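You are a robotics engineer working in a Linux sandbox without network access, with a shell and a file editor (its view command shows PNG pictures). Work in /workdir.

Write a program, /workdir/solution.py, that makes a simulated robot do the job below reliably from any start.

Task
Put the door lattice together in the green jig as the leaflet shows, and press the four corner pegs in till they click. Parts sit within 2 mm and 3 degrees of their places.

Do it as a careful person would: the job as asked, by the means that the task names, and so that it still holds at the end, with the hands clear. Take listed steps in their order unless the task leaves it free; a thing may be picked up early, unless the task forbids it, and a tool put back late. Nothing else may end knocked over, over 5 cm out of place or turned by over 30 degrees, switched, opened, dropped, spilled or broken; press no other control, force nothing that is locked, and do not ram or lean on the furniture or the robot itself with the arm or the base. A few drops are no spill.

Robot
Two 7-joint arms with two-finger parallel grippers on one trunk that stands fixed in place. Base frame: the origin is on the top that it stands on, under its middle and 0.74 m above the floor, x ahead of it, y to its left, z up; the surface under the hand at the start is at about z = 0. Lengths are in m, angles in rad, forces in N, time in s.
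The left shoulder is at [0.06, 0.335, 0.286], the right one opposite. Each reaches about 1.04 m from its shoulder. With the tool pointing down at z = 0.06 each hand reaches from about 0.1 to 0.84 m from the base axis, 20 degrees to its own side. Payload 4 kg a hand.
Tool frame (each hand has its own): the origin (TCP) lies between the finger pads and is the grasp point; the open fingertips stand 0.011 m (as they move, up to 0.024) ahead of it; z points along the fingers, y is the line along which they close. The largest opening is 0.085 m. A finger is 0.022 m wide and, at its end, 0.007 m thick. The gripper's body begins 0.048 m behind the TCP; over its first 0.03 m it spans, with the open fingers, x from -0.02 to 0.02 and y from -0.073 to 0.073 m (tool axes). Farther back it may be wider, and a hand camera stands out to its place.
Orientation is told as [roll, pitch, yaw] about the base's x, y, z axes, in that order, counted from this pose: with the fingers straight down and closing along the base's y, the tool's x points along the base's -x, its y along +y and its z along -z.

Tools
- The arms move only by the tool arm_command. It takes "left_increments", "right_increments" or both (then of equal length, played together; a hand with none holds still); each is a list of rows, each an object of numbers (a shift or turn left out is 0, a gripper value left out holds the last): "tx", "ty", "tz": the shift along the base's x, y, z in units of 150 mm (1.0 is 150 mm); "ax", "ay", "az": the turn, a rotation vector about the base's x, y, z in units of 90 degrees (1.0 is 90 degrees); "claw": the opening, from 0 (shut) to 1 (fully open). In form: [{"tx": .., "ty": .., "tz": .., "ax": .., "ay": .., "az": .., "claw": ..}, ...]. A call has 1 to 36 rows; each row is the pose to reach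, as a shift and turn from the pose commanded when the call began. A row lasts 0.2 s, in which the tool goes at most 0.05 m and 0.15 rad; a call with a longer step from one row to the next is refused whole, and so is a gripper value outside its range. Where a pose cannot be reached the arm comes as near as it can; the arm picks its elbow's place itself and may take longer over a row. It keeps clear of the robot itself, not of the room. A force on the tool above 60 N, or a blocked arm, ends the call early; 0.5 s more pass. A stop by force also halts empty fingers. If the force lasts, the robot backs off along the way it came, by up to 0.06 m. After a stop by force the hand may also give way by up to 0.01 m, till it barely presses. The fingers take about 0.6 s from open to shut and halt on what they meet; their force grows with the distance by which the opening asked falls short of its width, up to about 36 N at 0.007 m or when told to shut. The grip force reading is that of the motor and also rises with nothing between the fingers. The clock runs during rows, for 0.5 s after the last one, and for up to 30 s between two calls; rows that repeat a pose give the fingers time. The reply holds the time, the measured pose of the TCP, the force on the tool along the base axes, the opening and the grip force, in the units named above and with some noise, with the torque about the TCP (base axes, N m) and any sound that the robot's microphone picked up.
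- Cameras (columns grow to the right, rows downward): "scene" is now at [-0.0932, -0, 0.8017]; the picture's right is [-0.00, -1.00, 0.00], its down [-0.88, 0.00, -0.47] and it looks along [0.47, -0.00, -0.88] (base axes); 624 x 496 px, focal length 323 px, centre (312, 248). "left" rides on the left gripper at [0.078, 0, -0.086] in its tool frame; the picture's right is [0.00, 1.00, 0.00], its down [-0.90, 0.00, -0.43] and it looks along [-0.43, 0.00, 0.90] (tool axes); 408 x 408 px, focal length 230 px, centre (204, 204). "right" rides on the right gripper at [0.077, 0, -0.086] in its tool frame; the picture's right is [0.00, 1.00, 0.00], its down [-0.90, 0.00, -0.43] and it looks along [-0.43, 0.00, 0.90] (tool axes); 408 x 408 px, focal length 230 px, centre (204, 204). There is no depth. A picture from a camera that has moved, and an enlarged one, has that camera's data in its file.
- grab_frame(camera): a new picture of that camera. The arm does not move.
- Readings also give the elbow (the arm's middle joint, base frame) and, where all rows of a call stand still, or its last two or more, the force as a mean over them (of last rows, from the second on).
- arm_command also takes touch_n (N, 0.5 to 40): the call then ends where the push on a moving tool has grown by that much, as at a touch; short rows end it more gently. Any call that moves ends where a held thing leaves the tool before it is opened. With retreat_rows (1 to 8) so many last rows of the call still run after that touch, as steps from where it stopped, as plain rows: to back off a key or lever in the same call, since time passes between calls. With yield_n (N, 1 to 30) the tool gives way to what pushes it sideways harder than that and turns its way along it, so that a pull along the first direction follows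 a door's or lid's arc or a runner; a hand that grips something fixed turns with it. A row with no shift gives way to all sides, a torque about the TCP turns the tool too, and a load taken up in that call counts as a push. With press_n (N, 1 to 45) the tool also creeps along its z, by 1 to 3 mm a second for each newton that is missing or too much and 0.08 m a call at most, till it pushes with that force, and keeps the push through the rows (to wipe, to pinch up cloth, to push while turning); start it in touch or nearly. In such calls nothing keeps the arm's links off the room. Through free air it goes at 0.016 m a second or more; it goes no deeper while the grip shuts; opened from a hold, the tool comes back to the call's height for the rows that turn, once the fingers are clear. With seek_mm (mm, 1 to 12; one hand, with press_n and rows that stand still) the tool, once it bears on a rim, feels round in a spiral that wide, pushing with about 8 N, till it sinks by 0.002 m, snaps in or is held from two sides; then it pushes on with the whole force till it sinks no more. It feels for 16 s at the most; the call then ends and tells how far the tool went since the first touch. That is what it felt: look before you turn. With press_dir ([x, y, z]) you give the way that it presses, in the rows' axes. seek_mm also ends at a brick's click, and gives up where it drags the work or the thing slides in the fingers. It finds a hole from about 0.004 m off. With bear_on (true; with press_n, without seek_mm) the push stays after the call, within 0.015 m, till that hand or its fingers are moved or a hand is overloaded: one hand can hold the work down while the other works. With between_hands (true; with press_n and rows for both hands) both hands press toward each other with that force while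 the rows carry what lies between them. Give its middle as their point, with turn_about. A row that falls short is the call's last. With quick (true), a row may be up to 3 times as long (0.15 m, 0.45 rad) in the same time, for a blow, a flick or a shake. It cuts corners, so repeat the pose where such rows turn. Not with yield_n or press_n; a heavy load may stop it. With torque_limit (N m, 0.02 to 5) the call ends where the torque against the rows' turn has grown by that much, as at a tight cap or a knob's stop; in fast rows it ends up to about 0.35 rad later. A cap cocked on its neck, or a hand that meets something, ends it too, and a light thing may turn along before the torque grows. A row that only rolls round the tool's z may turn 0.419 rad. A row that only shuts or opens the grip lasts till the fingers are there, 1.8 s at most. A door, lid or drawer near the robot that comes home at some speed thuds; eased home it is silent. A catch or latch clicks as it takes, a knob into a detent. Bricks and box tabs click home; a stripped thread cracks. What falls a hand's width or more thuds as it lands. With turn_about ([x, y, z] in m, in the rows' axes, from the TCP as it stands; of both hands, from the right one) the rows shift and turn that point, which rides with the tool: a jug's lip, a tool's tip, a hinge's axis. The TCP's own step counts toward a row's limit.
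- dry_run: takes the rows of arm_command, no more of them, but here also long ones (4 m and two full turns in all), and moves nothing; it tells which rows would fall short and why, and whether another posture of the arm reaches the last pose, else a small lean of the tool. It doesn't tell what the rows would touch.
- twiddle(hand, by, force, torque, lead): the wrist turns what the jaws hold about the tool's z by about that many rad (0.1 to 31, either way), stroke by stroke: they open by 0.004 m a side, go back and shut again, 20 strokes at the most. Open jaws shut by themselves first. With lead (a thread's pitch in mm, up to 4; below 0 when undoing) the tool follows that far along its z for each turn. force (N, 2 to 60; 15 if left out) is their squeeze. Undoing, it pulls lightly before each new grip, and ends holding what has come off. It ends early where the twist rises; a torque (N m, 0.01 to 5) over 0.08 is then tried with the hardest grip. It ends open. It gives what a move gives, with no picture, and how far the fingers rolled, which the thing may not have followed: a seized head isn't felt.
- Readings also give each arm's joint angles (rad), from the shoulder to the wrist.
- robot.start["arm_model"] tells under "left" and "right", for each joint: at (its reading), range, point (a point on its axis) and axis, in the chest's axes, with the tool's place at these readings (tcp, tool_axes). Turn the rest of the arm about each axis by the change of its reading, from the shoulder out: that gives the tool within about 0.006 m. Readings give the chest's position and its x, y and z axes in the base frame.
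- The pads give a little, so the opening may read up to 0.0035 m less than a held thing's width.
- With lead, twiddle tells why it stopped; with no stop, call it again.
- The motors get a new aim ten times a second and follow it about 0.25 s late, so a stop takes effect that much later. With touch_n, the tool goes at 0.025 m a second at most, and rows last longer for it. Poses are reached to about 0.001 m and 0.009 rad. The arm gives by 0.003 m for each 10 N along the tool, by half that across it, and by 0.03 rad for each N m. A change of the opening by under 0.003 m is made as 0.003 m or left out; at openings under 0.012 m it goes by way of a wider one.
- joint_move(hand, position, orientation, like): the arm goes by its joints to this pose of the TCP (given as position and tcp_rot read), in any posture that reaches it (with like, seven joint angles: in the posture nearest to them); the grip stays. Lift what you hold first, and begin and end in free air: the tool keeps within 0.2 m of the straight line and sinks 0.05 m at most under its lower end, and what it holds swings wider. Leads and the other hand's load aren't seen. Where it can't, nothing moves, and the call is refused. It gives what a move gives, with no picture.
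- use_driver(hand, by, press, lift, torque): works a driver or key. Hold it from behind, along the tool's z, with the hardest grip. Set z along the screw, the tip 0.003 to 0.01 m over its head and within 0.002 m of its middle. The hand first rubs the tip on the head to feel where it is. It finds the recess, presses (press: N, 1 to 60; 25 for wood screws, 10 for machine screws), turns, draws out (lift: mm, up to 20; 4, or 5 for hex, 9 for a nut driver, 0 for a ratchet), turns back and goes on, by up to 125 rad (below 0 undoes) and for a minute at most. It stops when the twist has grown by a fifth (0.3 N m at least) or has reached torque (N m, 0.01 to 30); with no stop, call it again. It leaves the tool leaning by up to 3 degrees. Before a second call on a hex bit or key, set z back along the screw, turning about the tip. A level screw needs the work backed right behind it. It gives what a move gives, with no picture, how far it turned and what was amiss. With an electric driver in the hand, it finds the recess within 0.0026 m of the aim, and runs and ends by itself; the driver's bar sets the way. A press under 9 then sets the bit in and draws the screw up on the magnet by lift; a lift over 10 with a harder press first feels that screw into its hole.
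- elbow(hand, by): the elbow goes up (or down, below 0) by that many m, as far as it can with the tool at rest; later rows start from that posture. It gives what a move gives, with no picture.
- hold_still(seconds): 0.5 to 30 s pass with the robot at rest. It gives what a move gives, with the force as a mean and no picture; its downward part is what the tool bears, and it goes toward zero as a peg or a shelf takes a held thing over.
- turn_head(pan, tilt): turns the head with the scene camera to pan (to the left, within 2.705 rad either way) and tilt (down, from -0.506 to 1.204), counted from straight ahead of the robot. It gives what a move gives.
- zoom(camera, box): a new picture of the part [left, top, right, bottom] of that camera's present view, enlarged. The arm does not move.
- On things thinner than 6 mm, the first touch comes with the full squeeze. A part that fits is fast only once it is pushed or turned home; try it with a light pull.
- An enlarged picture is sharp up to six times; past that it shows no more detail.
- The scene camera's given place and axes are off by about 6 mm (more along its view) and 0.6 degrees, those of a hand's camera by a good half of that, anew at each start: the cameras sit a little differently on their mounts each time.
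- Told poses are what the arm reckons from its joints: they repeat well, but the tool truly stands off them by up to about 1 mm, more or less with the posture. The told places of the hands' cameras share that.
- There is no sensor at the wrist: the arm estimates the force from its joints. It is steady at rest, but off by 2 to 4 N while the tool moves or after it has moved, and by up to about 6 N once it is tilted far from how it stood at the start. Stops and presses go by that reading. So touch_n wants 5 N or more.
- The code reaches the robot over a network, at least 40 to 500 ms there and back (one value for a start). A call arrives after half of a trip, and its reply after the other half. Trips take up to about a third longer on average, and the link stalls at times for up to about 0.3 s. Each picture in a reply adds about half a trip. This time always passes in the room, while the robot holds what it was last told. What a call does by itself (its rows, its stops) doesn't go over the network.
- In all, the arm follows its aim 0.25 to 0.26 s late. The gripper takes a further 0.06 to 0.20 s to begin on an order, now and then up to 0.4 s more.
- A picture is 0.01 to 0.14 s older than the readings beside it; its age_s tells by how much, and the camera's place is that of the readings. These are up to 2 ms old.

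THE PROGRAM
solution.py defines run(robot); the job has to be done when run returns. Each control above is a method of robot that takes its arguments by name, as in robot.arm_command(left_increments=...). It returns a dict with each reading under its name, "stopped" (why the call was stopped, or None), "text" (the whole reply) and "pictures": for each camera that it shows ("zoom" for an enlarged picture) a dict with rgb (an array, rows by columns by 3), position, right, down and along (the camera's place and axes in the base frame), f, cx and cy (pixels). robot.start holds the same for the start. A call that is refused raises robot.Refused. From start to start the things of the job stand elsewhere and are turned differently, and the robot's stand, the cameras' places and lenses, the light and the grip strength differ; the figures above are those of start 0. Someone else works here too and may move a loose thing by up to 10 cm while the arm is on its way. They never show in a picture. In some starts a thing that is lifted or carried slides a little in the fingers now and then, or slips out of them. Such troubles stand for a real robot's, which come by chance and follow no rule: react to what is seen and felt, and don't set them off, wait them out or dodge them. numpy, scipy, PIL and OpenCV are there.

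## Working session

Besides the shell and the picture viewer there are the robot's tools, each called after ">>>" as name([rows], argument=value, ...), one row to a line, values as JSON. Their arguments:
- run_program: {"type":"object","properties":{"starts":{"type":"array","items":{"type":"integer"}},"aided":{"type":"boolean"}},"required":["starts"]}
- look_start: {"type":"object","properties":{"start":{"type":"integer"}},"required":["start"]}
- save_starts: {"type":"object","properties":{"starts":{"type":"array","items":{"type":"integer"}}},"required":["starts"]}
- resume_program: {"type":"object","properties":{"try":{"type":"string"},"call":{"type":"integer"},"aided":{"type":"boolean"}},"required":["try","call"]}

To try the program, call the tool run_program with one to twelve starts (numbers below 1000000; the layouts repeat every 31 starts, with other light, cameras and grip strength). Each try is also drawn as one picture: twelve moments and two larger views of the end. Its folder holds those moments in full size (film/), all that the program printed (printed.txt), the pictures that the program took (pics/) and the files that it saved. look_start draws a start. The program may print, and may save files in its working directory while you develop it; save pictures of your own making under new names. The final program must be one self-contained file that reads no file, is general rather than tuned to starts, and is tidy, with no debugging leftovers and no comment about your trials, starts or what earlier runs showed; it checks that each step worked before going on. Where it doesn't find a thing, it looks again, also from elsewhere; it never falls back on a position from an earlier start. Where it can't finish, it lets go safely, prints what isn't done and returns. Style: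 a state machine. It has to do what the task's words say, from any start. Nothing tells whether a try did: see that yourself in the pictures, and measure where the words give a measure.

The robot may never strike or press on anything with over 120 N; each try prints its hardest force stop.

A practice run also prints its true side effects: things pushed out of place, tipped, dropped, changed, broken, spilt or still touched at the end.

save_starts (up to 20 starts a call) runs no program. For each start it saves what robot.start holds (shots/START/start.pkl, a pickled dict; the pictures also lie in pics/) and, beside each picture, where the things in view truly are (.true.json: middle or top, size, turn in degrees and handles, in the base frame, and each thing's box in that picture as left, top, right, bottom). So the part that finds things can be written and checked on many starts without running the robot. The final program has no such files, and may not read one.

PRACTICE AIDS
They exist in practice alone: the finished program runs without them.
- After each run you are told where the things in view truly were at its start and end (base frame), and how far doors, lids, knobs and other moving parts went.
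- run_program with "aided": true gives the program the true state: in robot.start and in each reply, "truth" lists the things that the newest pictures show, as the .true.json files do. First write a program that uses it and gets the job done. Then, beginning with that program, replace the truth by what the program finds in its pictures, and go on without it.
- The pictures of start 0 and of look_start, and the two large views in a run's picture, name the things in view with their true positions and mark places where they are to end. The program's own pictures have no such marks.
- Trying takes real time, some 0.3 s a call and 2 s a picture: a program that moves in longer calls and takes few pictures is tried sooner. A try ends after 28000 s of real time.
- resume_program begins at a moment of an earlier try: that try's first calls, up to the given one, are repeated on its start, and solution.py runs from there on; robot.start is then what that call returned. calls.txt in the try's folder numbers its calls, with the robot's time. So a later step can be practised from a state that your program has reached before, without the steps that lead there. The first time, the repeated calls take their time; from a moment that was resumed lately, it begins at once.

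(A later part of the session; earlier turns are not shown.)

```bash
cd /workdir && cat src/e_arm.py src/f_bench.py
```

```text
# ---------------------------------------------------------------- arms

TOOL_DOWN = np.diag([-1.0, 1.0, -1.0])
FULL_GAP = 85.3 * MM
UPPER_ARM, FOREARM, WRIST_TO_TCP = 0.4208, 0.3144, 0.3095


class Trouble(Exception):
    """A step cannot be done as things stand."""


def stance(xyz, yaw, tilt=0.0, roll=0.0):
    """A tool pose. The camera is on the side behind the yaw; a tilt above 0 raises it over the fingers."""
    T = pose(xyz)
    T[:3, :3] = Rotation.from_euler("xyz", [roll, tilt, yaw]).as_matrix() @ TOOL_DOWN
    return T


def angles_of(tool):
    """Yaw, tilt and roll of a tool pose."""
    return Rotation.from_matrix(tool[:3, :3] @ TOOL_DOWN).as_euler("xyz")[::-1]


def apart(a, b):
    """How far two poses are apart, counting a turn as the shift that it makes 0.1 m from the axis."""
    return max(np.linalg.norm(a[:3, 3] - b[:3, 3]), 0.1 * np.linalg.norm(a[:3, :3] - b[:3, :3]) / math.sqrt(2))


def eased(count):
    t = np.arange(1, count + 1) / count
    return 0.5 * t + 0.25 * (1 - np.cos(math.pi * t))


def straight(start, goal, step, turn_step=0.11):
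    """Poses on the straight way from start to goal, starting and ending gently."""
    shift, turn = goal[:3, 3] - start[:3, 3], turn_of(goal @ inverse(start))
    count = int(max(np.linalg.norm(shift) / step, np.linalg.norm(turn) / turn_step)) + 1
    out = []
    for t in eased(count):
        T = pose(turn=turn * t) @ start
        T[:3, 3] = start[:3, 3] + shift * t
        out.append(T)
    return out


class Arm:
    """One arm: where it can reach, and its moves."""

    def __init__(self, rig, name):
        self.rig, self.name = rig, name
        self.side = 1 if name == "left" else -1
        first = rig.robot.start["arm_model"][name]["point"][0]
        self.shoulder = np.array(rig.readings["chest position"]) + [first[0], first[1], 0]
        self.parking = stance(self.shoulder + [0.04, self.side * 0.325, -0.025], math.pi)
        self.camera = Camera()
        self.lens = View(rig.robot.start["pictures"][name], self.camera)
        self.mount = inverse(self.tool) @ self.lens.told
        self.held, self.mishaps = None, []

    def read(self, what):
        return self.rig.readings[f"{self.name}_{what}"]

    @property
    def tool(self):
        roll, tilt, yaw = self.read("tcp_rot")
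        return stance(self.read("position"), yaw, tilt, roll)

    @property
    def gap(self):
        return self.read("finger_gap")

    def posture(self, tool):
        """With the elbow up: the wrist's distance from the shoulder, and the last three joints' angles."""
        along = tool[:3, 2]
        to_wrist = tool[:3, 3] - WRIST_TO_TCP * along - self.shoulder
        span = np.linalg.norm(to_wrist)
        normal = unit(np.cross(UP, to_wrist))
        cos = np.clip((span ** 2 + FOREARM ** 2 - UPPER_ARM ** 2) / (2 * span * FOREARM), -1, 1)
        forearm = (cos * to_wrist + math.sqrt(1 - cos ** 2) * np.cross(normal, to_wrist)) / span
        hinge = unit(np.cross(forearm, along))
        swing = math.atan2(np.cross(normal, hinge) @ forearm, normal @ hinge)
        twist = math.atan2(np.cross(-hinge, tool[:3, 1]) @ along, -hinge @ tool[:3, 1])
        return span, swing, math.acos(np.clip(forearm @ along, -1, 1)), twist

    def joints(self, tool):
        """The seven joint angles for a pose, with the elbow up."""
        span, swing, bend, twist = self.posture(tool)
        x, y, z = tool[:3, 3] - WRIST_TO_TCP * tool[:3, 2] - self.shoulder
        lift = math.acos(np.clip((span ** 2 + UPPER_ARM ** 2 - FOREARM ** 2) / (2 * span * UPPER_ARM), -1, 1))
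        fold = math.acos(np.clip((span ** 2 - UPPER_ARM ** 2 - FOREARM ** 2) / (2 * UPPER_ARM * FOREARM), -1, 1))
        return [-self.side * math.atan2(y, x), math.atan2(math.hypot(x, y), z) - lift, 0.0, fold,
                self.side * swing, bend, self.side * twist]

    def repose(self, goal):
        """Go to a pose in free air by the joints, ending with the elbow up."""
        return self.rig.call("joint_move", hand=self.name, position=[float(v) for v in goal[:3, 3]],
                             orientation=[float(v) for v in angles_of(goal)[::-1]],
                             like=self.joints(goal))["stopped"]

    def strain(self, tool):
        """0 for an easy pose; it grows near the joints' limits, the robot's body and past mishaps, up to inf."""
        span, swing, bend, twist = self.posture(tool)
        x, y, _ = tool[:3, 3] - WRIST_TO_TCP * tool[:3, 2] - self.shoulder
        inward = -self.side * math.atan2(y, x)
        from_twin = math.hypot(x, y + 2 * self.shoulder[1])
        spare = min((span - 0.255) / 0.05, (0.715 - span) / 0.06, (bend - 0.2) / 0.3, (1.95 - bend) / 0.3,
                    (2.0 - abs(swing)) / 0.8, (2.75 - abs(twist)) / 0.6, (1.3 - inward) / 0.4, (from_twin - 0.2) / 0.1)
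        if spare < 0:
            return math.inf
        return max(0.0, 1 - spare) ** 2 + 2 * sum(apart(tool, T) < 0.02 for T in self.mishaps)

    def swing(self, start, goal, step):
        """Poses from start to goal on an arc round the shoulder, turning the way that the wrist allows."""
        def polar(T):
            x, y, z = T[:3, 3] - [*self.shoulder[:2], 0]
            return np.array([math.hypot(x, y), math.atan2(y, x), z, *angles_of(T)])

        def between(a, b):
            length = max(np.linalg.norm([b[0] - a[0], (b[1] - a[1]) * max(a[0], b[0]), b[2] - a[2]]) / step,
                         np.abs(b[3:] - a[3:]).sum() / 0.11)
            return [stance((self.shoulder[0] + r * math.cos(az), self.shoulder[1] + r * math.sin(az), z), *turns)
                    for r, az, z, *turns in a + np.outer(eased(int(length) + 1), b - a)]

        def jump(poses):
            twists = [self.posture(T)[3] for T in [start] + poses]
            return np.abs(np.diff(twists)).max()

        a, b = polar(start), polar(goal)
        b[3] = a[3] + wrap(b[3] - a[3])
        short_way = between(a, b)
        if jump(short_way) < 2.5:
            return short_way
        b[3] -= math.copysign(2 * math.pi, b[3] - a[3])
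        return min(short_way, between(a, b), key=jump)

    def sees(self, tool, points, gap):
        """Which points the camera would see from a tool pose."""
        points = carry(inverse(tool), points)
        seen = carry(inverse(self.mount @ self.camera.correction), points)
        inside = self.lens.shows(self.lens.pixels(seen), 12)
        return inside & (gripper_body(round(gap / MM)).strike(self.mount[:3, 3], points) > 1)

    def view(self, points=None):
        """A picture from the hand; with points, one that is enlarged round them."""
        box = None
        if points is not None:
            size = self.lens.size[0]
            uv = self.lens.pixels(carry(inverse(self.tool @ self.mount @ self.camera.correction), points))
            half = np.clip(np.ptp(uv, axis=0).max() / 2 + 30, size / 6, size / 2)
            middle = np.clip((uv.min(axis=0) + uv.max(axis=0)) / 2, half, size - half)
            box = [*(middle - half), *(middle + half)]
        return self.rig.view(self.name, self.camera, box, [(gripper_body(round(self.gap / MM)), self.tool)])

    @property
    def load(self):
        """What the hand holds, as a list of things in the base frame."""
        return [self.held.seen_from(self.tool)] if self.held else []

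    def play(self, poses, gap=None, **options):
        """Move through the poses. Returns why the move was stopped, or None."""
        base = self.tool
        while poses:
            rows = []
            for T in poses[:36]:
                turn = turn_of(T @ inverse(base))
                if np.linalg.norm(turn) > 2.9:
                    break
                values = [*(T[:3, 3] - base[:3, 3]) / 0.15, *turn / (math.pi / 2)]
                rows.append(dict(zip(("tx", "ty", "tz", "ax", "ay", "az"), map(float, values))))
                if gap is not None:
                    rows[-1]["claw"] = float(np.clip(gap / FULL_GAP, 0, 1))
            stopped = self.rig.call("arm_command", **{f"{self.name}_increments": rows}, **options)["stopped"]
            if self.held and self.gap < 2.5 * MM:
                kind, self.held = self.held.kind, None
                raise Trouble(f"a {NAMES[kind]} slipped out of the fingers")
            if stopped:
                return stopped
            base, poses = poses[len(rows) - 1], poses[len(rows):]
        return None

    def line(self, goal, step=0.02, gap=None, **options):
        return self.play(straight(self.tool, goal, step) + [goal], gap, **options)

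    def grip(self, gap):
        return self.play([self.tool] * 2, gap)

    def rise(self, by, gap=None):
        return self.line(shifted(self.tool, UP * by), gap=gap)

    def settle(self, goal, within=0.25 * MM):
        for _ in range(3):
            if apart(self.tool, goal) > within and self.line(goal, 0.01):
                raise Trouble("the hand met something")
        if apart(self.tool, goal) > within + MM:
            self.mishaps.append(goal)
            raise Trouble("the hand does not reach its pose")

    def lower(self, goal, force, step=0.005):
        """Go down to a pose till the hand meets that force. Returns how far it stays above the pose."""
        self.line(goal, step, touch_n=force)
        return self.tool[2, 3] - goal[2, 3]

    def let_go(self, gap):
        self.held = None
        self.grip(gap)


class Rig:
    """The robot: its latest readings, its arms and its cameras."""

    def __init__(self, robot):
        self.robot, self.readings = robot, dict(robot.start)
        self.arms = [Arm(self, name) for name in ("left", "right")]
        self.posts = [Thing("trunk", np.eye(4))] + [Thing("post", flat(*arm.shoulder[:2])) for arm in self.arms]
        self.camera, self.clicks = Camera(), 0

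    def call(self, control, **arguments):
        reply = getattr(self.robot, control)(**arguments)
        self.readings.update(reply)
        self.clicks += any(line.startswith("heard") and ("snap" in line or "click" in line) for line in reply["text"].split("\n"))
        return reply

    def view(self, name, camera, box=None, blockers=()):
        if box is None:
            picture = self.robot.grab_frame(camera=name)["pictures"][name]
        else:
            picture = self.robot.zoom(camera=name, box=[float(v) for v in box])["pictures"]["zoom"]
        return View(picture, camera, [(post.body, post.pose) for post in self.posts] + list(blockers))

    def scene_views(self):
        """Enlarged pictures from the head that cover the table."""
        whole, views = self.view("scene", self.camera), []
        for xs in ((0.0, 0.34), (0.28, 0.66)):
            for ys in ((0.22, 0.68), (-0.24, 0.24), (-0.68, -0.22)):
                uv = np.clip(whole.project([(x, y, 0) for x in xs for y in ys]), 0, whole.size)
                if np.ptp(uv, axis=0).min() > 20:
                    views.append(self.view("scene", self.camera, [*uv.min(axis=0), *uv.max(axis=0)]))
        return views


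# ---------------------------------------------------------------- what is known of the table

def clearance(points, things, most=0.02):
    """The least distance from the points to the things, up to most."""
    least = most
    for thing in things:
        local = carry(inverse(thing.pose), points)
        near = np.maximum(thing.body.low - local, local - thing.body.high).max(axis=1) < least
        if near.any():
            least = min(least, thing.body.distance(local[near]).min())
    return least


def share_seen(points, views, others=()):
    return np.any([view.shows(view.project(points)) & ~view.hidden(points, others) for view in views], axis=0).mean()


def shown_well(thing, views, others):
    """Whether the views show a thing whole and, for a bar, far enough from the side to tell where its notches are."""
    across = np.cross(UP, thing.pose[:3, 0])
    aslant = [view for view in views if thing.kind not in BARS or abs(unit(view.eye[:3, 3] - thing.middle) @ across) > 0.2]
    ends = thing.spine(5 * MM if thing.kind in BARS else 0) + UP * 5 * MM
    return bool(aslant) and share_seen(ends, aslant, others) == 1


class Bench:
    """The jig, the places in it that are filled, what lies loose, and what stands in the way."""

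    def __init__(self, jig, walls):
        self.jig, self.walls = jig, walls
        self.steps, self.filled, self.loose = lattice_places(), [], []

    @property
    def built(self):
        return jig_things(self.jig) + [place.seen_from(self.jig) for place in self.filled]

    @property
    def everything(self):
        return self.walls + self.built + self.loose

    def open_places(self):
        """The empty places of the first step that is not complete."""
        for step in self.steps:
            places = [place for place in step if place not in self.filled]
            if places:
                return places
        return []

    def update(self, views):
        """Bring the loose things up to date where the views show the table. Returns those that they show well."""
        fixed = self.walls + self.built
        kept, tracked = [], []
        for thing in self.loose:
            if share_seen(thing.spine(), views, fixed) < 0.3:
                kept.append(thing)
                continue
            others = fixed + [other for other in self.loose if other is not thing]
            fresh, result = settle_flat(thing, views, others, 4 * MM, (15 if thing.kind == "peg" else 2) * DEG)
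            if result.support > 0.55:
                (tracked if shown_well(thing, views, fixed) else kept).append(fresh if result.doubt[:2].max() < MM else thing)
        found = find_loose(views, fixed + kept)
        found += [thing for thing in tracked if clearance(thing.spine(-4 * MM), found) > 2 * MM]
        self.loose = kept + found
        return [thing for thing in found if shown_well(thing, views, fixed)]

    def locate_jig(self, view, others=(), doubt=1.0, mark=None):
        """Fit the jig, or a part in it as a mark, to a view from a hand, so that its pose suits that camera there."""
        into, parts = inverse(view.eye), jig_things(np.eye(4)) + self.filled

        def sight(part):
            rest = [other.seen_from(self.jig) for other in parts if other is not part] + self.loose + list(others)
            return Sight(view, part.body, lambda values: into @ moved(self.jig, values) @ part.pose, rest)

        spread = doubt * np.array([2 * MM, 2 * MM, 0.7 * MM, 0.002, 0.002, 0.01])
        result = fit([sight(part) for part in ([mark] if mark else parts[:2])], spread, (5 * MM * doubt, 2 * MM, MM))
        log('   jig', result.values * 1000, result.doubt * 1000, '%.2f' % result.support, result.count)  #DEV
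        if result.support > 0.5:
            seen = moved(self.jig, result.values)
            self.jig = flat(*seen[:3, 3], heading(seen))
        show(view, self.built + list(others), 'jig')  #DEV
        return result.support > 0.5

    def stile_under(self, place):
        return min((part for part in self.filled if part.kind == "stile"), key=lambda part: abs(part.middle[0] - place.middle[0]))

    def measure(self, place, sightings):
        """Where the part of a place truly is in the jig, from views and the jig's poses in them."""
        def sight(view, jig):
            into = inverse(view.eye) @ jig
            rest = [part.seen_from(jig) for part in jig_things(np.eye(4)) + self.filled if part is not place]
            return Sight(view, place.body, lambda values: into @ moved(start, values), rest + self.loose)

        if place.kind == "peg":
            start = shifted(place.pose, UP * 6 * MM)
            spread, search = [0.4 * MM, 0.4 * MM, 6 * MM, 0.03, 0.03, FIXED], [0, 0, 9 * MM, 0, 0, 0]
        else:
            start, tip = place.pose, np.abs(place.pose[1::-1, 0])
            spread, search = [2 * MM, 2 * MM, 4 * MM, *(0.003 + 0.03 * tip), 0.02], None
        result = fit([sight(*sighting) for sighting in sightings], spread, (8 * MM, 4 * MM, 2 * MM, MM), search)
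        seen = Thing(place.kind, moved(start, result.values), result.support)
        log('   measure', place.kind, place.middle * 1000, (seen.spine(0, 2) - place.spine(0, 2)).ravel() * 1000, result.doubt * 1000, '%.2f' % result.support, result.count)  #DEV
        for view, jig in sightings: show(view, [seen.seen_from(jig)], 'measure')  #DEV
        return seen
```

```bash
cd /workdir && cat src/g_plan.py src/z_dev.py build.py
```

```text
# ---------------------------------------------------------------- planning

FINGER_HALF = 11 * MM
RELEASE = 5 * MM
PEG_START = 8 * MM


@dataclass
class Grasp:
    """A tool pose on a thing, the thing's width between the fingers, and how awkward the grasp is."""
    tool: np.ndarray
    width: float
    cost: float


@dataclass
class Errand:
    """An arm takes a thing with a grasp, for a place in the jig or, with None, to lay it down elsewhere."""
    arm: Arm
    thing: Thing
    grasp: Grasp
    opening: float
    cost: float
    place: Thing = None


def pinch(point, yaw, tilt, width, room, aside=0.0):
    """The tool pose that holds a point between the pads, aside of their middle, and reaches room below it."""
    depth = (room - FINGER_HALF * abs(math.sin(tilt)) - aside * math.sin(tilt)) / math.cos(tilt)
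    return stance(point, yaw, tilt) @ pose((-aside, 0, depth - tip_reach(width)))


def bar_grasps(bar):
    across = np.argmin(np.abs(bar.pose[2, 1:3])) + 1
    width, half_height = 2 * bar.body.high[across], bar.body.high[3 - across]
    for end in (1, -1):
        axis = end * bar.pose[:3, 0]
        for offset in np.arange(-96, 97, 6) * MM:
            if abs(offset) < bar.body.high[0] - 0.03:
                point = bar.middle - offset * axis + UP * (half_height - 6 * MM)
                for tilt in (0, 15, -15, 30, -25):
                    room = min(7 * MM, 2 * half_height - 8 * MM)
                    yield Grasp(pinch(point, math.atan2(axis[1], axis[0]), tilt * DEG, width, room), width,
                                (offset / 0.07) ** 2 + abs(tilt) / 30)


def peg_grasps(peg):
    head, axis = carry(peg.pose, (0, 0, PEG_HEAD / 2 * MM)), peg.pose[:3, 2]
    width, room = 2 * PEG_RADIUS * MM, head[2] - peg.corners[:, 2].min() - 0.8 * MM
    if abs(axis[2]) > 0.7:
        for yaw in np.arange(0, 360, 15) * DEG:
            yield Grasp(pinch(head, yaw, -20 * DEG, width, room, 5 * MM), width, 0.0)
        return
    yaw = math.atan2(-axis[1], -axis[0])
    for tilt, cost in ((-20, 0.0), (-15, 0.2), (-25, 0.3), (0, 0.0), (15, 0.3)):
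        yield Grasp(pinch(head, yaw, tilt * DEG, width, room), width, cost)
        yield Grasp(pinch(head, yaw + math.pi, tilt * DEG, width, room), width, cost)
    length = (PEG_HEAD + PEG_SHAFT) * MM
    for side in (1, -1):
        yield Grasp(pinch(peg.spine().mean(axis=0), yaw + side * math.pi / 2, 0, length, room), length, 1.5)


def hand_room(tool, gap, things):
    """The least distance from the hand to the things and, but for the fingers, to the table."""
    points = gripper_points(round(gap / MM))
    placed = carry(tool, points)
    return min(clearance(placed, things), placed[points[:, 2] < -0.04, 2].min())


def best_goal(arm, start, held, gap, goals, things, limit=math.inf):
    """Of the goals for a held thing, the easiest one at which the hand has room to let go: (cost, goal or None)."""
    twist, tools = arm.posture(start)[3], [(goal @ inverse(held.pose), goal) for goal in goals]
    options = [(arm.strain(tool) + 0.05 * abs(arm.posture(tool)[3] - twist), tool, goal)
               for tool, goal in tools if tool[2, 2] < -0.2 and abs(tool[2, 1]) < 0.4]
    for cost, tool, goal in sorted(options, key=lambda option: option[0]):
        if cost < limit and hand_room(tool, gap + RELEASE, things) > (0.3 if held.kind == "peg" else 1.5) * MM:
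            return cost, goal
    return math.inf, None


def best_errand(bench, arms, thing, goals, place=None):
    """The easiest way to bring a loose thing to one of the goals, or None."""
    others, best = [other for other in bench.everything if other is not thing], None
    for grasp in sorted((peg_grasps if thing.kind == "peg" else bar_grasps)(thing), key=lambda grasp: grasp.cost):
        for arm in arms:
            limit = best.cost if best else math.inf
            cost = grasp.cost + (arm.strain(grasp.tool) if grasp.cost < limit else 0)
            if cost >= limit:
                continue
            if place and thing.kind in BARS and not arm.sees(grasp.tool, thing.spine(4 * MM, 2), grasp.width).any():
                continue
            for play, need, extra in ((6, 2.5, 0), (4, 1.5, 0.3), (2.5, 1, 0.8), (2, -0.5, 3)):
                opening = grasp.width + 2 * play * MM
                if cost + extra < limit and hand_room(grasp.tool, opening, others) > need * MM:
                    held = thing.seen_from(inverse(grasp.tool))
                    more, goal = best_goal(arm, grasp.tool, held, grasp.width, goals, others, limit - cost - extra)
                    if goal is not None:
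                        best = Errand(arm, thing, grasp, opening, cost + extra + more, place)
                    break
    return best


def goals_in_jig(place):
    """The poses, in the jig, at which a part may be let go of for a place."""
    if place.kind == "peg":
        start = shifted(place.pose, UP * (PEG_SHAFT * MM - PEG_START))
        return [start @ flat(0, 0, 0, yaw) for yaw in np.arange(0, 360, 10) * DEG]
    return [place.pose @ flat(0, 0, 0, yaw) for yaw in (0, math.pi)]


def right_way_up(thing, place):
    return thing.kind == "peg" or thing.pose[2, 2] * place.pose[2, 2] > 0.7


def errand_into(bench, arms, thing, place):
    """The easiest way to put a loose thing straight into a place of the jig, or None."""
    if not right_way_up(thing, place):
        return None
    return best_errand(bench, arms, thing, [bench.jig @ goal for goal in goals_in_jig(place)], place)


def goals_on_table(bench, arms, thing):
    """Free poses on the table for a thing, which keeps its face up, from which it is easy to take again."""
    if thing.kind == "peg":
        turn, yaws = (0, math.pi / 2, 0), np.arange(0, 360, 30) * DEG
    else:
        turn = (round(math.atan2(thing.pose[2, 1], thing.pose[2, 2]) / (math.pi / 2)) * math.pi / 2, 0, 0)
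        yaws = np.arange(0, 360, 45) * DEG
    others = [other for other in bench.everything if other is not thing]
    spots = [(x, y) for x in np.arange(0.15, 0.5, 0.04) for y in np.arange(-0.56, 0.57, 0.02)]
    goals = []
    for room in (0.05, 0.03, 0.015):
        for side in (1, -1):
            home = bench.jig[:2, 3] + [0.03, side * 0.24]
            for yaw in yaws:
                lying = resting(thing.kind, 0, 0, yaw, turn)
                for spot in sorted(spots, key=lambda spot: math.dist(spot, home))[:160]:
                    goal = Thing(thing.kind, shifted(lying.pose, (*spot, 0)))
                    if clearance(goal.spine(), others, 0.06) > room + 0.01:
                        if min(arm.strain(grasp.tool) for arm in arms for grasp in plain_grasps(goal)) < 0.3:
                            goals.append(goal.pose)
                        break
        if len(goals) >= len(yaws):
            break
    return goals


def plain_grasps(thing):
    if thing.kind == "peg":
        return [next(peg_grasps(thing))]
    return [Grasp(stance(end, heading(thing.pose) + k * math.pi), 0, 0) for k, end in enumerate(thing.spine(-0.09, 2))]


def route(arm, goal, bench):
    """Poses that take the hand and what it holds up, over the work and down to the goal, clear of the walls."""
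    shape = gripper_points(round(arm.gap / MM))
    shape = np.vstack([shape[::3]] + ([arm.held.corners, arm.held.spine()] if arm.held else []))
    floor = max(thing.corners[:, 2].max() for thing in bench.built + bench.loose) + 0.02
    start = arm.tool
    need = min(0.015, *(clearance(carry(T, shape), bench.walls) - 3 * MM for T in (start, goal)))

    def raised(T, extra):
        return shifted(T, UP * max(0.0, floor + extra - carry(T, shape)[:, 2].min()))

    def at(spot, T):
        return shifted(T, [*(spot[:2] - T[:2, 3]), 0])

    hubs = [bench.jig[:3, 3] + [0, arm.side * y, 0] for y in (0.0, -0.1, 0.15)]
    ways = [[], [at(goal[:3, 3], start)], [at(start[:3, 3], goal)]] + [[at(hub, start), at(hub, goal)] for hub in hubs]
    ways += [[stance(hub + UP * 0.1, angles_of(T)[0]) for T in (start, goal)] for hub in hubs[:1]]
    for extra in (0, 0.04, 0.12):
        for vias in ways:
            keys = [raised(T, extra) for T in (start, *vias, goal)]
            poses = [T for a, b in zip(keys, keys[1:]) for T in arm.swing(a, b, 0.035)]
            points = np.vstack([carry(T, shape) for T in poses])
            easy = [arm.strain(T) < math.inf for T in poses]
            if easy[-1] and easy == sorted(easy) and points[:, 2].min() > floor - 0.012 and clearance(points, bench.walls) > need:
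                up = straight(start, keys[0], 0.025) if keys[0][2, 3] > start[2, 3] + MM else []
                down = straight(keys[-1], goal, 0.025) if keys[-1][2, 3] > goal[2, 3] + MM else []
                return up + poses + down + [goal]
    return None


def vantages(arm, points, offsets, yaw, walls):
    """Tool poses, best first, from which the camera sees the points, standing about one of the offsets from them."""
    middle, options = np.mean(points, axis=0), []
    for turn in (0, 30, -30, 60, -60, 90, -90, 135, -135, 180):
        back = -flat(0, 0, 0, yaw + turn * DEG)[:3, 0]
        for tilt in (10, 25, -10):
            tool = stance((0, 0, 0), yaw + turn * DEG, tilt * DEG)
            for far in (1.0, 1.3):
                for offset in offsets:
                    eye = middle + far * (offset + back * offset[2] * math.tan((17 - tilt) * DEG))
                    T = shifted(tool, eye - tool[:3, :3] @ arm.mount[:3, 3])
                    options.append((arm.strain(T) + abs(turn) / 60 + abs(tilt - 10) / 60 + 2 * (far - 1), T))
    for cost, tool in sorted(options, key=lambda option: option[0]):
        if cost < math.inf and arm.sees(tool, points, FULL_GAP).all() and hand_room(tool, FULL_GAP, walls) > 0.015:
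            yield tool


import pickle, os
np.set_printoptions(precision=2, suppress=True, linewidth=200)
_LOG = None
def log(*a):
    global _LOG
    if _LOG is None: _LOG = open('log.txt', 'w')
    print(*a, file=_LOG, flush=True)
def show(view, things, name): pass
def desc(t):
    z = t.pose[2, 2]; st = 'U' if z > .7 else 'D' if z < -.7 else 'S'
    return f"{t.kind}{st}({t.middle[0]*1000:.0f},{t.middle[1]*1000:.0f},{t.middle[2]*1000:.0f} q{t.quality:.2f})"
class dev_wrap:
    def __init__(self, robot):
        self._r = robot; self.start = robot.start; self.Refused = robot.Refused; self._n = 0
        self._f = open('replies.pkl', 'wb'); self._put('start', {}, dict(robot.start))
    def _put(self, name, kw, rep):
        rep = dict(rep)
        if rep.get('pictures'): rep['pictures'] = {k: {a: b for a, b in p.items() if a != 'rgb'} for k, p in rep['pictures'].items()}
        pickle.dump((name, kw, rep), self._f); self._f.flush()
    def __getattr__(self, name):
        def call(**kw):
            self._n += 1
            rep = getattr(self._r, name)(**kw); self._put(name, kw, rep)
            if name in ('grab_frame', 'zoom'): log('   pic', self._n, name)
            elif rep.get('stopped') or 'sound' in rep.get('text', '') or 'heard' in rep.get('text', ''): log('   call', self._n, name, '|', rep.get('stopped'), '|', [l for l in rep['text'].split('\n') if not l.startswith(('left_', 'right_', 'chest', 'head', 't:'))])
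            return rep
        return call
RESUME = None
def save_state(job):
    b = job.bench; allp = [p for s in b.steps for p in s]
    pickle.dump(dict(jig=b.jig, walls=[(t.kind, t.pose) for t in b.walls], loose=[(t.kind, t.pose) for t in b.loose], filled=[allp.index(p) for p in b.filled],
        cams=[(c.correction, c.table_colour) for c in (job.rig.camera, job.rig.arms[0].camera, job.rig.arms[1].camera)], readings={k: v for k, v in job.rig.readings.items() if k != 'pictures'}),
        open('state%d.pkl' % job.rig.robot._n, 'wb'))
    log('   saved', job.rig.robot._n)
def load_state(job):
    if not RESUME: return None
    d = pickle.load(open(RESUME, 'rb')); b = job.bench = Bench(d['jig'], [Thing(*t) for t in d['walls']])
    allp = [p for s in b.steps for p in s]; b.filled = [allp[i] for i in d['filled']]; b.loose = [Thing(*t) for t in d['loose']]
    for c, v in zip((job.rig.camera, job.rig.arms[0].camera, job.rig.arms[1].camera), d['cams']): c.correction, c.table_colour = v
    job.rig.call('hold_still', seconds=0.5)
    return job.survey
import glob,sys
final=len(sys.argv)>1 and sys.argv[1]=='final'
s=''.join(open(f).read() for f in sorted(glob.glob('/workdir/src/*.py')) if not(final and 'z_dev' in f))
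if final: s=''.join(l for l in s.splitlines(True) if '#DEV' not in l)
open('/workdir/solution.py','w').write(s); compile(s,'solution.py','exec'); print(len(s.splitlines()),'lines')
```

```bash
cd /workdir && cat src/h_job.py
```

```text
# ---------------------------------------------------------------- the job

MOST_TRIES = 14
HEAD_POSES = ((0.0, 1.086), (0.0, 0.9), (0.35, 1.0), (-0.35, 1.0))
SEARCH_SPOTS = [(x, side * y) for x, y in ((0.2, 0.5), (0.42, 0.45), (0.5, 0.15), (0.2, 0.17), (0.02, 0.55), (0.35, 0.0))
                for side in (-1, 1)]


class Job:
    """The state machine: each state is a method that returns the next state, or None at the end."""

    def __init__(self, robot):
        self.rig = Rig(robot)
        self.bench = self.errand = self.goal = self.gripped = None
        self.arm, self.place = self.rig.arms[0], None
        self.confirmed, self.searches = [], None
        self.tries = self.presses = 0

    def run(self):
        state = self.prepare
        state = load_state(self) or state  #DEV
        while state:
            log('STATE', state.__name__, 't %.0f' % self.rig.readings['t'], 'tries', self.tries)  #DEV
            try:
                state = state()
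            except (Trouble, self.rig.robot.Refused) as trouble:
                print(f"Setback: {trouble}")
                log('TROUBLE', trouble)  #DEV
                self.tries += 1
                state = self.recover if self.bench and self.tries <= MOST_TRIES else self.give_up

    # -- moves and looks

    def park(self, arm):
        if apart(arm.tool, arm.parking) > 0.02:
            self.travel(arm, arm.parking, FULL_GAP)
            if abs(arm.read("joint angles")[2]) > 0.3:
                arm.repose(arm.parking)

    def travel(self, arm, goal, gap=None):
        """Take a hand to a pose in free air, with the other one parked."""
        if goal is not arm.parking:
            self.park(next(other for other in self.rig.arms if other is not arm))
        poses = route(arm, goal, self.bench)
        stopped = arm.play(poses, gap) if poses else "no way leads there"
        log('   travel', arm.name, goal[:3, 3] * 1000, angles_of(goal) / DEG, len(poses or []), 'miss %.1f' % (apart(arm.tool, goal) * 1000), stopped)  #DEV
        if stopped or apart(arm.tool, goal) > 4 * MM:
            arm.mishaps.append(goal)
            raise Trouble(f"the {arm.name} hand did not get to its pose ({stopped or 'out of reach'})")

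    def look(self, arms, points, offsets, yaw):
        """A picture of the points by the first of the arms that can see them all, or None."""
        for arm in arms:
            for tool in itertools.islice(vantages(arm, points, offsets, yaw, self.bench.walls), 6):
                if route(arm, tool, self.bench):
                    self.travel(arm, tool, FULL_GAP)
                    return arm.view()
        return None

    @property
    def either_arm(self):
        return sorted(self.rig.arms, key=lambda arm: arm is not self.arm)

    def sight_lattice(self, points, across):
        """Views of points of the lattice from two sides, each with the jig's pose in it."""
        sightings = []
        for side in (1, -1):
            view = self.look(self.either_arm, points, [0.2 * UP + side * 0.11 * across], angles_of(self.arm.tool)[0])
            if view and self.bench.locate_jig(view):
                sightings.append((view, self.bench.jig))
        if not sightings:
            raise Trouble("the jig cannot be seen")
        return sightings

    def tool_goal(self, lift=0.0):
        return shifted(self.bench.jig @ self.goal @ inverse(self.arm.held.pose), UP * lift)

    def choose_goal(self):
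        """Choose how the held part is to be turned at its place. False if the hand has no room there."""
        arm, jig = self.arm, self.bench.jig
        _, goal = best_goal(arm, arm.tool, arm.held, arm.gap, [jig @ goal for goal in goals_in_jig(self.place)], self.bench.everything)
        self.goal = None if goal is None else inverse(jig) @ goal
        return goal is not None

    def measure_held(self, view):
        """Fit the held part to a view from its hand. False if it has slid too far to go on with."""
        arm, start = self.arm, self.gripped
        into = inverse(view.eye) @ arm.tool
        sight = Sight(view, start.body, lambda values: into @ moved(start.pose, values), self.bench.built)
        free = fit([sight], [4 * MM, 1.5 * MM, 3 * MM, 0.01, 0.06, 0.015], (8 * MM, 4 * MM, 2 * MM, MM))
        spread = [MM, 1.5 * MM, MM, 0.01, 0.04, 0.01] if start.kind == "peg" else [4 * MM, 1.5 * MM, 0.4 * MM, 0.005, 0.005, 0.015]
        result = fit([sight], spread, (6 * MM, 3 * MM, 1.5 * MM, 0.8 * MM))
        log('   free', free.values * 1000, free.doubt * 1000, '%.2f' % free.support, free.count)  #DEV
        log('   held', result.values * 1000, result.doubt * 1000, '%.2f' % result.support, result.count)  #DEV
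        slid = abs(free.values[2]) > 4 * MM or abs(free.values[4]) > (0.15 if start.kind == "peg" else 0.06)
        arm.held = Thing(start.kind, moved(start.pose, free.values if slid else result.values))
        show(view, arm.load, 'held')  #DEV
        return not slid and result.support > 0.6 and result.doubt[0] < MM

    def succeed(self):
        self.tries, self.searches = 0, None
        for arm in self.rig.arms:
            arm.mishaps.clear()
        return self.choose

    # -- states: getting to know the table

    def prepare(self):
        """Clear the head's view, and find the jig and the leaflet."""
        for arm in self.rig.arms:
            arm.repose(arm.parking)
        for pan, tilt in HEAD_POSES:
            self.rig.call("turn_head", pan=pan, tilt=tilt)
            self.first_views = self.rig.scene_views()
            learn_table_colour(self.first_views)
            jig = find_jig(self.first_views)
            leaflet = jig is not None and find_leaflet(self.first_views, jig)
            if leaflet:
                self.bench = Bench(jig, self.rig.posts + [leaflet])
                return self.calibrate
        raise Trouble("the jig and the leaflet were not found")

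    def calibrate(self):
        """Learn from the jig how each camera sits on its mount."""
        for arm in self.rig.arms:
            views = []
            for yaw, tilt, aside, height in ((200, 0, 0.1, 0.22), (110, 20, 0.12, 0.2), (20, 0, -0.06, 0.22), (60, 0, -0.08, 0.12)):
                spot = self.bench.jig[:3, 3] + [0, arm.side * aside, height]
                self.travel(arm, stance(spot, arm.side * yaw * DEG, tilt * DEG), FULL_GAP)
                views.append(arm.view())
            learn_table_colour(views)
            self.bench.jig, result = calibrate(views, self.bench.jig)
            log('   calib', self.bench.jig[:3, 3] * 1000, '%.4f' % heading(self.bench.jig), result.values[:6] * 1000, result.doubt * 1000, result.support)  #DEV
        calibrate(self.first_views, self.bench.jig, hold_jig=True)
        self.bench.update(self.first_views)
        log('   loose', *map(desc, self.bench.loose))  #DEV
        return self.choose

    def survey(self):
        """Look over the whole table from the head."""
        for arm in self.rig.arms:
            self.park(arm)
        views = self.rig.scene_views()
        self.bench.update(views)
        self.confirmed = []
        log('   loose', *map(desc, self.bench.loose))  #DEV
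        for view in views: show(view, self.bench.loose, 'survey')  #DEV
        return self.choose

    def search(self):
        """A part is missing: look from the head, then with the hands at one patch of the table after the other."""
        if self.searches is None:
            self.searches = list(SEARCH_SPOTS)
            return self.survey
        if not self.searches:
            print(f"No {NAMES[self.bench.open_places()[0].kind]} was found that can be taken.")
            return self.give_up
        x, y = self.searches.pop(0)
        arms = sorted(self.rig.arms, key=lambda arm: -arm.side * y)
        patch = [(x + dx, y + dy, 0) for dx in (-0.1, 0.1) for dy in (-0.1, 0.1)]
        view = self.look(arms, patch, [np.array([dx, 0, 0.3]) for dx in (0.05, 0.15)], arms[0].side * 150 * DEG)
        self.confirmed = self.bench.update([view]) if view else []
        log('   seen', *map(desc, self.confirmed))  #DEV
        if view: show(view, self.bench.loose, 'search')  #DEV
        return self.choose

    # -- states: fetching a part

    def choose(self):
        """Pick the next part, the hand and the grasp."""
        save_state(self)  #DEV
        bench, arms, places = self.bench, self.rig.arms, self.bench.open_places()
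        if not places:
            return self.inspect
        if self.tries > MOST_TRIES:
            return self.give_up
        parts = [thing for thing in bench.loose if thing.kind == places[0].kind and right_way_up(thing, places[0])]
        places = places if places[0].kind == "peg" else places[:1]
        errands = [errand for thing in parts for place in places if (errand := errand_into(bench, arms, thing, place))]
        if not errands or min(errand.cost for errand in errands) > 3:
            for thing in parts:
                if errand := best_errand(bench, arms, thing, goals_on_table(bench, arms, thing)):
                    errand.cost += 2.5
                    errands.append(errand)
        if not errands:
            return self.search
        self.errand = min(errands, key=lambda errand: errand.cost - (errand.thing in self.confirmed))
        self.arm, self.place = self.errand.arm, self.errand.place
        log('   errand', self.arm.name, desc(self.errand.thing), self.place and self.place.middle * 1000, 'cost %.2f open %.0f' % (self.errand.cost, self.errand.opening * 1000), angles_of(self.errand.grasp.tool) / DEG, (inverse(self.errand.grasp.tool) @ self.errand.thing.pose)[:3, 3] * 1000)  #DEV
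        return self.take if self.errand.thing in self.confirmed else self.approach

    def approach(self):
        """Look at the chosen part and its neighbours, a bar from its side."""
        self.tries += 1
        thing = self.errand.thing
        aside = np.cross(UP, thing.pose[:3, 0]) * 0.1 if thing.kind in BARS else flat(0, 0, 0, self.tries)[:3, 0] * 0.02
        height = UP * (0.24 + 0.03 * (self.tries % 3))
        view = self.look(self.either_arm, thing.spine(0.015), [height + aside, height - aside], angles_of(self.errand.grasp.tool)[0])
        self.confirmed = self.bench.update([view]) if view else [thing]
        log('   seen', *map(desc, self.confirmed))  #DEV
        if view: show(view, self.bench.loose, 'approach')  #DEV
        return self.choose

    def take(self):
        """Look once more from just above the part, go down round it and grip it."""
        arm, errand, thing, self.confirmed = self.arm, self.errand, self.errand.thing, []
        others = [other for other in self.bench.everything if other is not thing]
        self.travel(arm, shifted(errand.grasp.tool, UP * 0.03), errand.opening)
        view = arm.view(thing.corners)
        fresh, result = settle_flat(thing, [view], others, 4 * MM, (15 if thing.kind == "peg" else 2) * DEG)
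        log('   pre', result.values * 1000, result.doubt * 1000, '%.2f' % result.support, result.count)  #DEV
        show(view, [fresh], 'take')  #DEV
        if result.support < 0.6 or (self.place and result.doubt[:2].max() > MM):
            return self.approach
        tool = fresh.pose @ inverse(thing.pose) @ errand.grasp.tool
        arm.settle(shifted(tool, UP * 0.018), 0.5 * MM)
        above = arm.lower(tool, 10)
        log('   down', above * 1000, apart(arm.tool, tool) * 1000, arm.read('contact_force'))  #DEV
        if above < 2 * MM:
            arm.grip(0)
            log('   grip', arm.gap * 1000, arm.read('grasp_force'), arm.read('contact_force'))  #DEV
            if abs(arm.gap - errand.grasp.width + MM) < 3 * MM:
                self.bench.loose.remove(thing)
                arm.held = self.gripped = fresh.seen_from(inverse(arm.tool))
                return self.carry if self.place else self.lay_down
            arm.grip(errand.opening)
        arm.mishaps.append(tool)
        arm.rise(0.04)
        return self.approach

    def lay_down(self):
        """Lay the held part on a free spot of the table, to take it afresh from there."""
        arm, bench = self.arm, self.bench
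        goals = goals_on_table(bench, self.rig.arms, arm.load[0])
        _, goal = best_goal(arm, arm.tool, arm.held, arm.gap, goals, bench.everything)
        if goal is None:
            raise Trouble("there is no free spot on the table")
        tool = goal @ inverse(arm.held.pose)
        self.travel(arm, shifted(tool, UP * 0.03))
        above = arm.lower(shifted(tool, -4 * MM * UP), 7)
        log('   laid', above * 1000, arm.read('contact_force'))  #DEV
        bench.loose.append(Thing(arm.held.kind, goal))
        arm.let_go(arm.gap + 2 * RELEASE)
        arm.rise(0.04)
        return self.choose

    # -- states: putting a part in

    def carry(self):
        """Bring the part high over its place, and see how it and the jig stand to the hand's camera."""
        arm = self.arm
        if not self.choose_goal():
            return self.lay_down
        self.travel(arm, self.tool_goal(0.065 if self.place.kind in BARS else 0.045))
        view = arm.view()
        if not self.measure_held(view if self.place.kind in BARS else arm.view(arm.load[0].corners)):
            return self.lay_down
        self.bench.locate_jig(view, arm.load)
        return self.seat if self.place.kind in BARS else self.insert

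    def seat(self):
        """Aim from just above the place, lower the bar into its notches and let go."""
        arm = self.arm
        if hand_room(self.tool_goal(), arm.gap + RELEASE, self.bench.built) < MM:
            return self.lay_down
        arm.settle(self.tool_goal(0.026), MM)
        view = arm.view()
        if not self.measure_held(view):
            return self.lay_down
        self.bench.locate_jig(view, arm.load, 0.25)
        arm.settle(self.tool_goal(0.022))
        for sway in (0.8 * MM, 1.4 * MM, 2 * MM, 0):
            above = arm.lower(self.tool_goal(-3 * MM), 12) - 3 * MM
            log('   seat', above * 1000, (arm.tool[:3, 3] - self.tool_goal()[:3, 3]) * 1000, arm.read('contact_force'), arm.read('wrist_torque'))  #DEV
            if above < 1.5 * MM or not sway:
                break
            # The bar rides on a chamfer: circle with a light push till it slips in.
            arm.play([shifted(self.tool_goal(above - 4 * MM), sway * flat(0, 0, 0, turn)[:3, 0])
                      for turn in np.arange(12) * 60 * DEG] + [self.tool_goal(above - 2 * MM)])
        if above > 11 * MM:
            arm.rise(0.04)
            raise Trouble(f"a {NAMES[self.place.kind]} does not go into its place")
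        arm.let_go(arm.gap + RELEASE)
        self.bench.filled.append(self.place)
        self.presses = 0
        arm.rise(0.04)
        return self.check

    def check(self):
        """See from both sides that the bar lies flush in its place."""
        place, placed = self.place, self.place.seen_from(self.bench.jig)
        seen = self.bench.measure(place, self.sight_lattice(placed.spine(0.01), np.cross(UP, placed.pose[:3, 0])))
        error = np.abs(seen.spine(0, 2) - place.spine(0, 2))
        near = seen.quality > 0.6 and error[:, :2].max() < 2.5 * MM
        if near and error[:, 2].max() < (2.5 if self.presses else 1.5) * MM:
            return self.succeed()
        if near and self.presses < 2:
            return self.press_bar
        self.bench.filled.remove(place)
        if seen.quality > 0.6:
            self.bench.loose.append(seen.seen_from(self.bench.jig))
        raise Trouble(f"a {NAMES[place.kind]} does not lie in its place")

    def on_top(self, point, yaw):
        """The easiest pose, turned about like yaw, with the shut fingertips on a point."""
        tools = {turn: stance(point + UP * tip_reach(0), yaw + turn * DEG) for turn in (0, 30, -30, 60, -60, 90, -90, 180)}
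        return tools[min(tools, key=lambda turn: self.arm.strain(tools[turn]) + abs(turn) / 200)]

    def press_bar(self):
        """Press a bar that stands proud down at both ends."""
        arm = self.arm
        self.presses += 1
        for point in self.place.seen_from(self.bench.jig).spine(-0.044, 2):
            tool = self.on_top(point + UP * HEIGHT / 2 * MM, angles_of(arm.tool)[0])
            self.travel(arm, shifted(tool, UP * 0.015), 0.0)
            above = arm.lower(shifted(tool, -0.015 * UP), 10 + 10 * self.presses, 0.003) - 0.015
            log('   pressed', above * 1000)  #DEV
        arm.rise(0.03)
        return self.check

    def insert(self):
        """Aim the peg's tip at its hole, start it in and let go."""
        arm, bench, place = self.arm, self.bench, self.place

        def see():
            return arm.view(np.vstack([arm.load[0].corners, place.seen_from(bench.jig).corners]))

        for attempt in range(3):
            arm.settle(self.tool_goal(PEG_START + 7 * MM), 0.5 * MM)
            view = see()
            if not self.measure_held(view):
                return self.lay_down
            bench.locate_jig(view, arm.load, 0.5, bench.stile_under(place))
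            arm.settle(self.tool_goal(PEG_START + 3 * MM))
            depth = PEG_START - arm.lower(self.tool_goal(), 7, 0.003)
            log('   insert', depth * 1000, (arm.tool[:3, 3] - self.tool_goal()[:3, 3]) * 1000, arm.read('contact_force'))  #DEV
            if depth < 2 * MM and attempt:
                arm.play([arm.tool] * 3, press_n=8, seek_mm=3, press_dir=[0, 0, -1])
                depth = PEG_START - (arm.tool[2, 3] - self.tool_goal()[2, 3])
                log('   seek', depth * 1000, arm.rig.readings['text'])  #DEV
            if depth > 2 * MM:
                arm.lower(shifted(arm.tool, -UP * (PEG_START - depth + 2 * MM)), 12, 0.002)
                log('   deeper', (arm.tool[:3, 3] - self.tool_goal()[:3, 3]) * 1000, arm.read('contact_force'))  #DEV
                self.measure_held(see())
                log('   peg at', (arm.load[0].middle - place.seen_from(bench.jig).middle) * 1000)  #DEV
                if arm.load[0].middle[2] - place.seen_from(bench.jig).middle[2] < (PEG_SHAFT - 3.5) * MM:
                    arm.let_go(arm.gap + RELEASE)
                    bench.filled.append(place)
                    arm.rise(0.04)
                    return self.press_peg
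        arm.rise(0.03)
        raise Trouble("a peg does not go into its hole")

    def peg_height(self):
        """How far the peg stands above home, seen from the hand over it, or None if it is not there."""
        view = self.arm.view(self.place.seen_from(self.bench.jig).corners)
        self.bench.locate_jig(view, mark=self.bench.stile_under(self.place))
        seen = self.bench.measure(self.place, [(view, self.bench.jig)])
        return seen.middle[2] - self.place.middle[2] if seen.quality > 0.6 else None

    def press_peg(self):
        """Press the peg with the shut fingertips, harder and harder, till it clicks."""
        arm, place, clicks = self.arm, self.place, self.rig.clicks

        def on_head(lift):
            return self.on_top(carry(self.bench.jig @ place.pose, UP * (PEG_HEAD * MM + lift)), yaw)

        yaw = angles_of(arm.tool)[0]
        self.travel(arm, on_head(0.045), 0.0)
        for forces in ((14, 28, 40), (40, 40), ()):
            height = self.peg_height()
            if height is None:
                self.bench.filled.remove(place)
                raise Trouble("a peg does not stand in its hole")
            if height < 1.8 * MM and (self.rig.clicks > clicks or not forces):
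                return self.succeed()
            arm.settle(on_head(max(height, 0) + 5 * MM), 0.5 * MM)
            for force in forces:
                if self.rig.clicks == clicks or force == forces[0]:
                    above = arm.lower(on_head(-0.035), force, 0.003) - 0.035
                    log('   press', force, above * 1000, (arm.tool[:3, 3] - on_head(0)[:3, 3]) * 1000, arm.read('contact_force'), self.rig.clicks)  #DEV
            arm.line(on_head(0.045))
        print("A peg does not click home.")
        return self.give_up

    # -- states: mishaps and the end

    def recover(self):
        """Get the hands clear and empty, and look at everything again."""
        for arm in self.rig.arms:
            if arm.tool[2, 3] < 0.1:
                arm.rise(0.04)
            if arm.held:
                self.arm = arm
                return self.lay_down
        return self.survey

    def inspect(self):
        """Look over the finished lattice."""
        jig = self.bench.jig
        corners = carry(jig, [(x, y, 0.03) for x in (-0.14, 0.14) for y in (-0.11, 0.11)])
        sightings = self.sight_lattice(corners, jig[:3, 0]) + self.sight_lattice(corners, jig[:3, 1])
        for place in self.bench.filled:
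            self.bench.measure(place, sightings)
        return self.finish

    def finish(self):
        for arm in self.rig.arms:
            self.park(arm)
        print("The lattice is together and its pegs are home.")
        self.rig.scene_views()  #DEV

    def give_up(self):
        """Let go safely, clear the hands and tell what is not done."""
        for arm in self.rig.arms:
            try:
                if arm.held:
                    arm.lower(shifted(arm.tool, -UP * (arm.load[0].corners[:, 2].min() + 3 * MM)), 7)
                    arm.let_go(arm.gap + RELEASE)
                    arm.rise(0.05)
                if self.bench:
                    self.park(arm)
            except (Trouble, self.rig.robot.Refused) as trouble:
                print(f"Setback: {trouble}")
        steps = self.bench.steps if self.bench else lattice_places()
        missing = [NAMES[place.kind] for step in steps for place in step if not self.bench or place not in self.bench.filled]
        print("Not done:", ", ".join(f"{missing.count(name)} x {name}" for name in dict.fromkeys(missing)))
        self.rig.scene_views()  #DEV


def run(robot):
    robot = dev_wrap(robot)  #DEV
    Job(robot).run()
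```

```bash
cd /workdir && python3 build.py && ls runs | tail -20
```

```text
1800 lines
001_start0
003_start0
004_start0
005_start0
006_start1
007_start1
007_start2
007_start3
007_start4
007_start5
007_start6
007_start7
007_start8
008_start1
009_start1
009_start2
009_start5
009_start7
```

>>> run_program(starts=[1,2,5,7], aided=true)

```text
start 1: the program ran to its end; ended at 869 s after 506 calls; force stops 0; side effects: none; picture: runs/010_start1/film.png
truly, at the start (base frame, m): 
truly, at the end (base frame, m): long frame rail middle [0.438, 0.0, 0.021], turned -90.0 degrees; long frame rail middle [0.262, 0.0, 0.021], turned -90.0 degrees; long lattice bar middle [0.35, 0.0, 0.021], turned -90.0 degrees; long lattice bar middle [0.394, 0.0, 0.021], turned -90.0 degrees; long lattice bar middle [0.306, 0.0, 0.021], turned -90.0 degrees; short frame stile middle [0.35, -0.118, 0.021], turned -180.0 degrees; short frame stile middle [0.351, 0.118, 0.021], turned 0.0 degrees; short lattice bar middle [0.35, -0.024, 0.021], turned 0.0 degrees; short lattice bar middle [0.35, -0.072, 0.021], turned 0.0 degrees; short lattice bar middle [0.35, 0.072, 0.021], turned 0.0 degrees; short lattice bar middle [0.35, 0.024, 0.021], turned 0.0 degrees; corner peg middle [0.263, 0.119, 0.028], turned -5.0 degrees; corner peg middle [0.188, -0.44, 0.007], turned -179.0 degrees; corner peg middle [0.389, -0.238, 0.007], turned -150.0 degrees; corner peg middle [0.257, -0.395, 0.007], turned 38.0 degrees
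Setback: the hand does not reach its pose
Setback: the hand does not reach its pose
Setback: the right hand did not get to its pose (no way leads there)
Setback: the right hand did not get to its pose (no way leads there)
Setback: the right hand did not get to its pose (no way leads there)
Setback: the right hand did not get to its pose (no way leads there)
Setback: the right hand did not get to its pose (no way leads there)
Setback: the right hand did not get to its pose (no way leads there)
Setback: the right hand did not get to its pose (no way leads there)
Not done: 3 x corner peg

start 2: the program ran to its end; ended at 995 s after 593 calls; force stops 0; side effects: none; picture: runs/010_start2/film.png
truly, at the start (base frame, m): 
truly, at the end (base frame, m): long frame rail middle [0.262, 0.05, 0.021], turned 90.0 degrees; long frame rail middle [0.438, 0.05, 0.021], turned 90.0 degrees; long lattice bar middle [0.35, 0.05, 0.021], turned 90.0 degrees; long lattice bar middle [0.394, 0.05, 0.021], turned -90.0 degrees; long lattice bar middle [0.306, 0.05, 0.021], turned -90.0 degrees; short frame stile middle [0.35, 0.168, 0.021], turned 0.0 degrees; short frame stile middle [0.35, -0.068, 0.021], turned 0.0 degrees; short lattice bar middle [0.35, 0.122, 0.021], turned 0.0 degrees; short lattice bar middle [0.35, -0.022, 0.021], turned 0.0 degrees; short lattice bar middle [0.35, 0.026, 0.021], turned 0.0 degrees; short lattice bar middle [0.35, 0.074, 0.021], turned 180.0 degrees; corner peg middle [0.438, -0.069, 0.028], turned 101.0 degrees
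Setback: the hand does not reach its pose
Setback: the right hand did not get to its pose (no way leads there)
Setback: the right hand did not get to its pose (no way leads there)
Setback: the right hand did not get to its pose (no way leads there)
Setback: the right hand did not get to its pose (no way leads there)
Setback: the right hand did not get to its pose (no way leads there)
Setback: the right hand did not get to its pose (no way leads there)
Setback: the right hand did not get to its pose (no way leads there)
Not done: 1 x corner peg

start 5: the program ran to its end; ended at 299 s after 137 calls; force stops 0; side effects: none; picture: runs/010_start5/film.png
truly, at the start (base frame, m): 
truly, at the end (base frame, m): 
Setback: a long frame rail slipped out of the fingers
Setback: the left hand did not get to its pose (out of reach)
No long frame rail was found that can be taken.
Not done: 1 x long frame rail, 3 x long lattice bar, 2 x short frame stile, 4 x short lattice bar, 4 x corner peg

start 7: the program ran to its end; ended at 813 s after 487 calls; force stops 0; side effects: none; picture: runs/010_start7/film.png
truly, at the start (base frame, m): 
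truly, at the end (base frame, m): long frame rail middle [0.262, 0.05, 0.021], turned -90.0 degrees; long frame rail middle [0.438, 0.05, 0.021], turned -90.0 degrees; long lattice bar middle [0.35, 0.05, 0.021], turned -90.0 degrees; long lattice bar middle [0.306, 0.05, 0.021], turned -90.0 degrees; long lattice bar middle [0.394, 0.05, 0.021], turned -90.0 degrees; short frame stile middle [0.35, 0.168, 0.021], turned 0.0 degrees; short frame stile middle [0.35, -0.068, 0.021], turned 0.0 degrees; short lattice bar middle [0.35, 0.122, 0.021], turned 0.0 degrees; short lattice bar middle [0.35, 0.074, 0.021], turned 0.0 degrees; short lattice bar middle [0.35, 0.026, 0.021], turned 180.0 degrees; short lattice bar middle [0.35, -0.022, 0.021], turned 180.0 degrees; corner peg middle [0.439, -0.068, 0.028], turned 40.0 degrees; corner peg middle [0.263, -0.068, 0.028], turned 11.0 degrees; corner peg middle [0.438, 0.168, 0.028], turned -61.0 degrees; corner peg middle [0.262, 0.169, 0.028], turned -20.0 degrees
Setback: the right hand did not get to its pose (no way leads there)
The lattice is together and its pegs are home.
```

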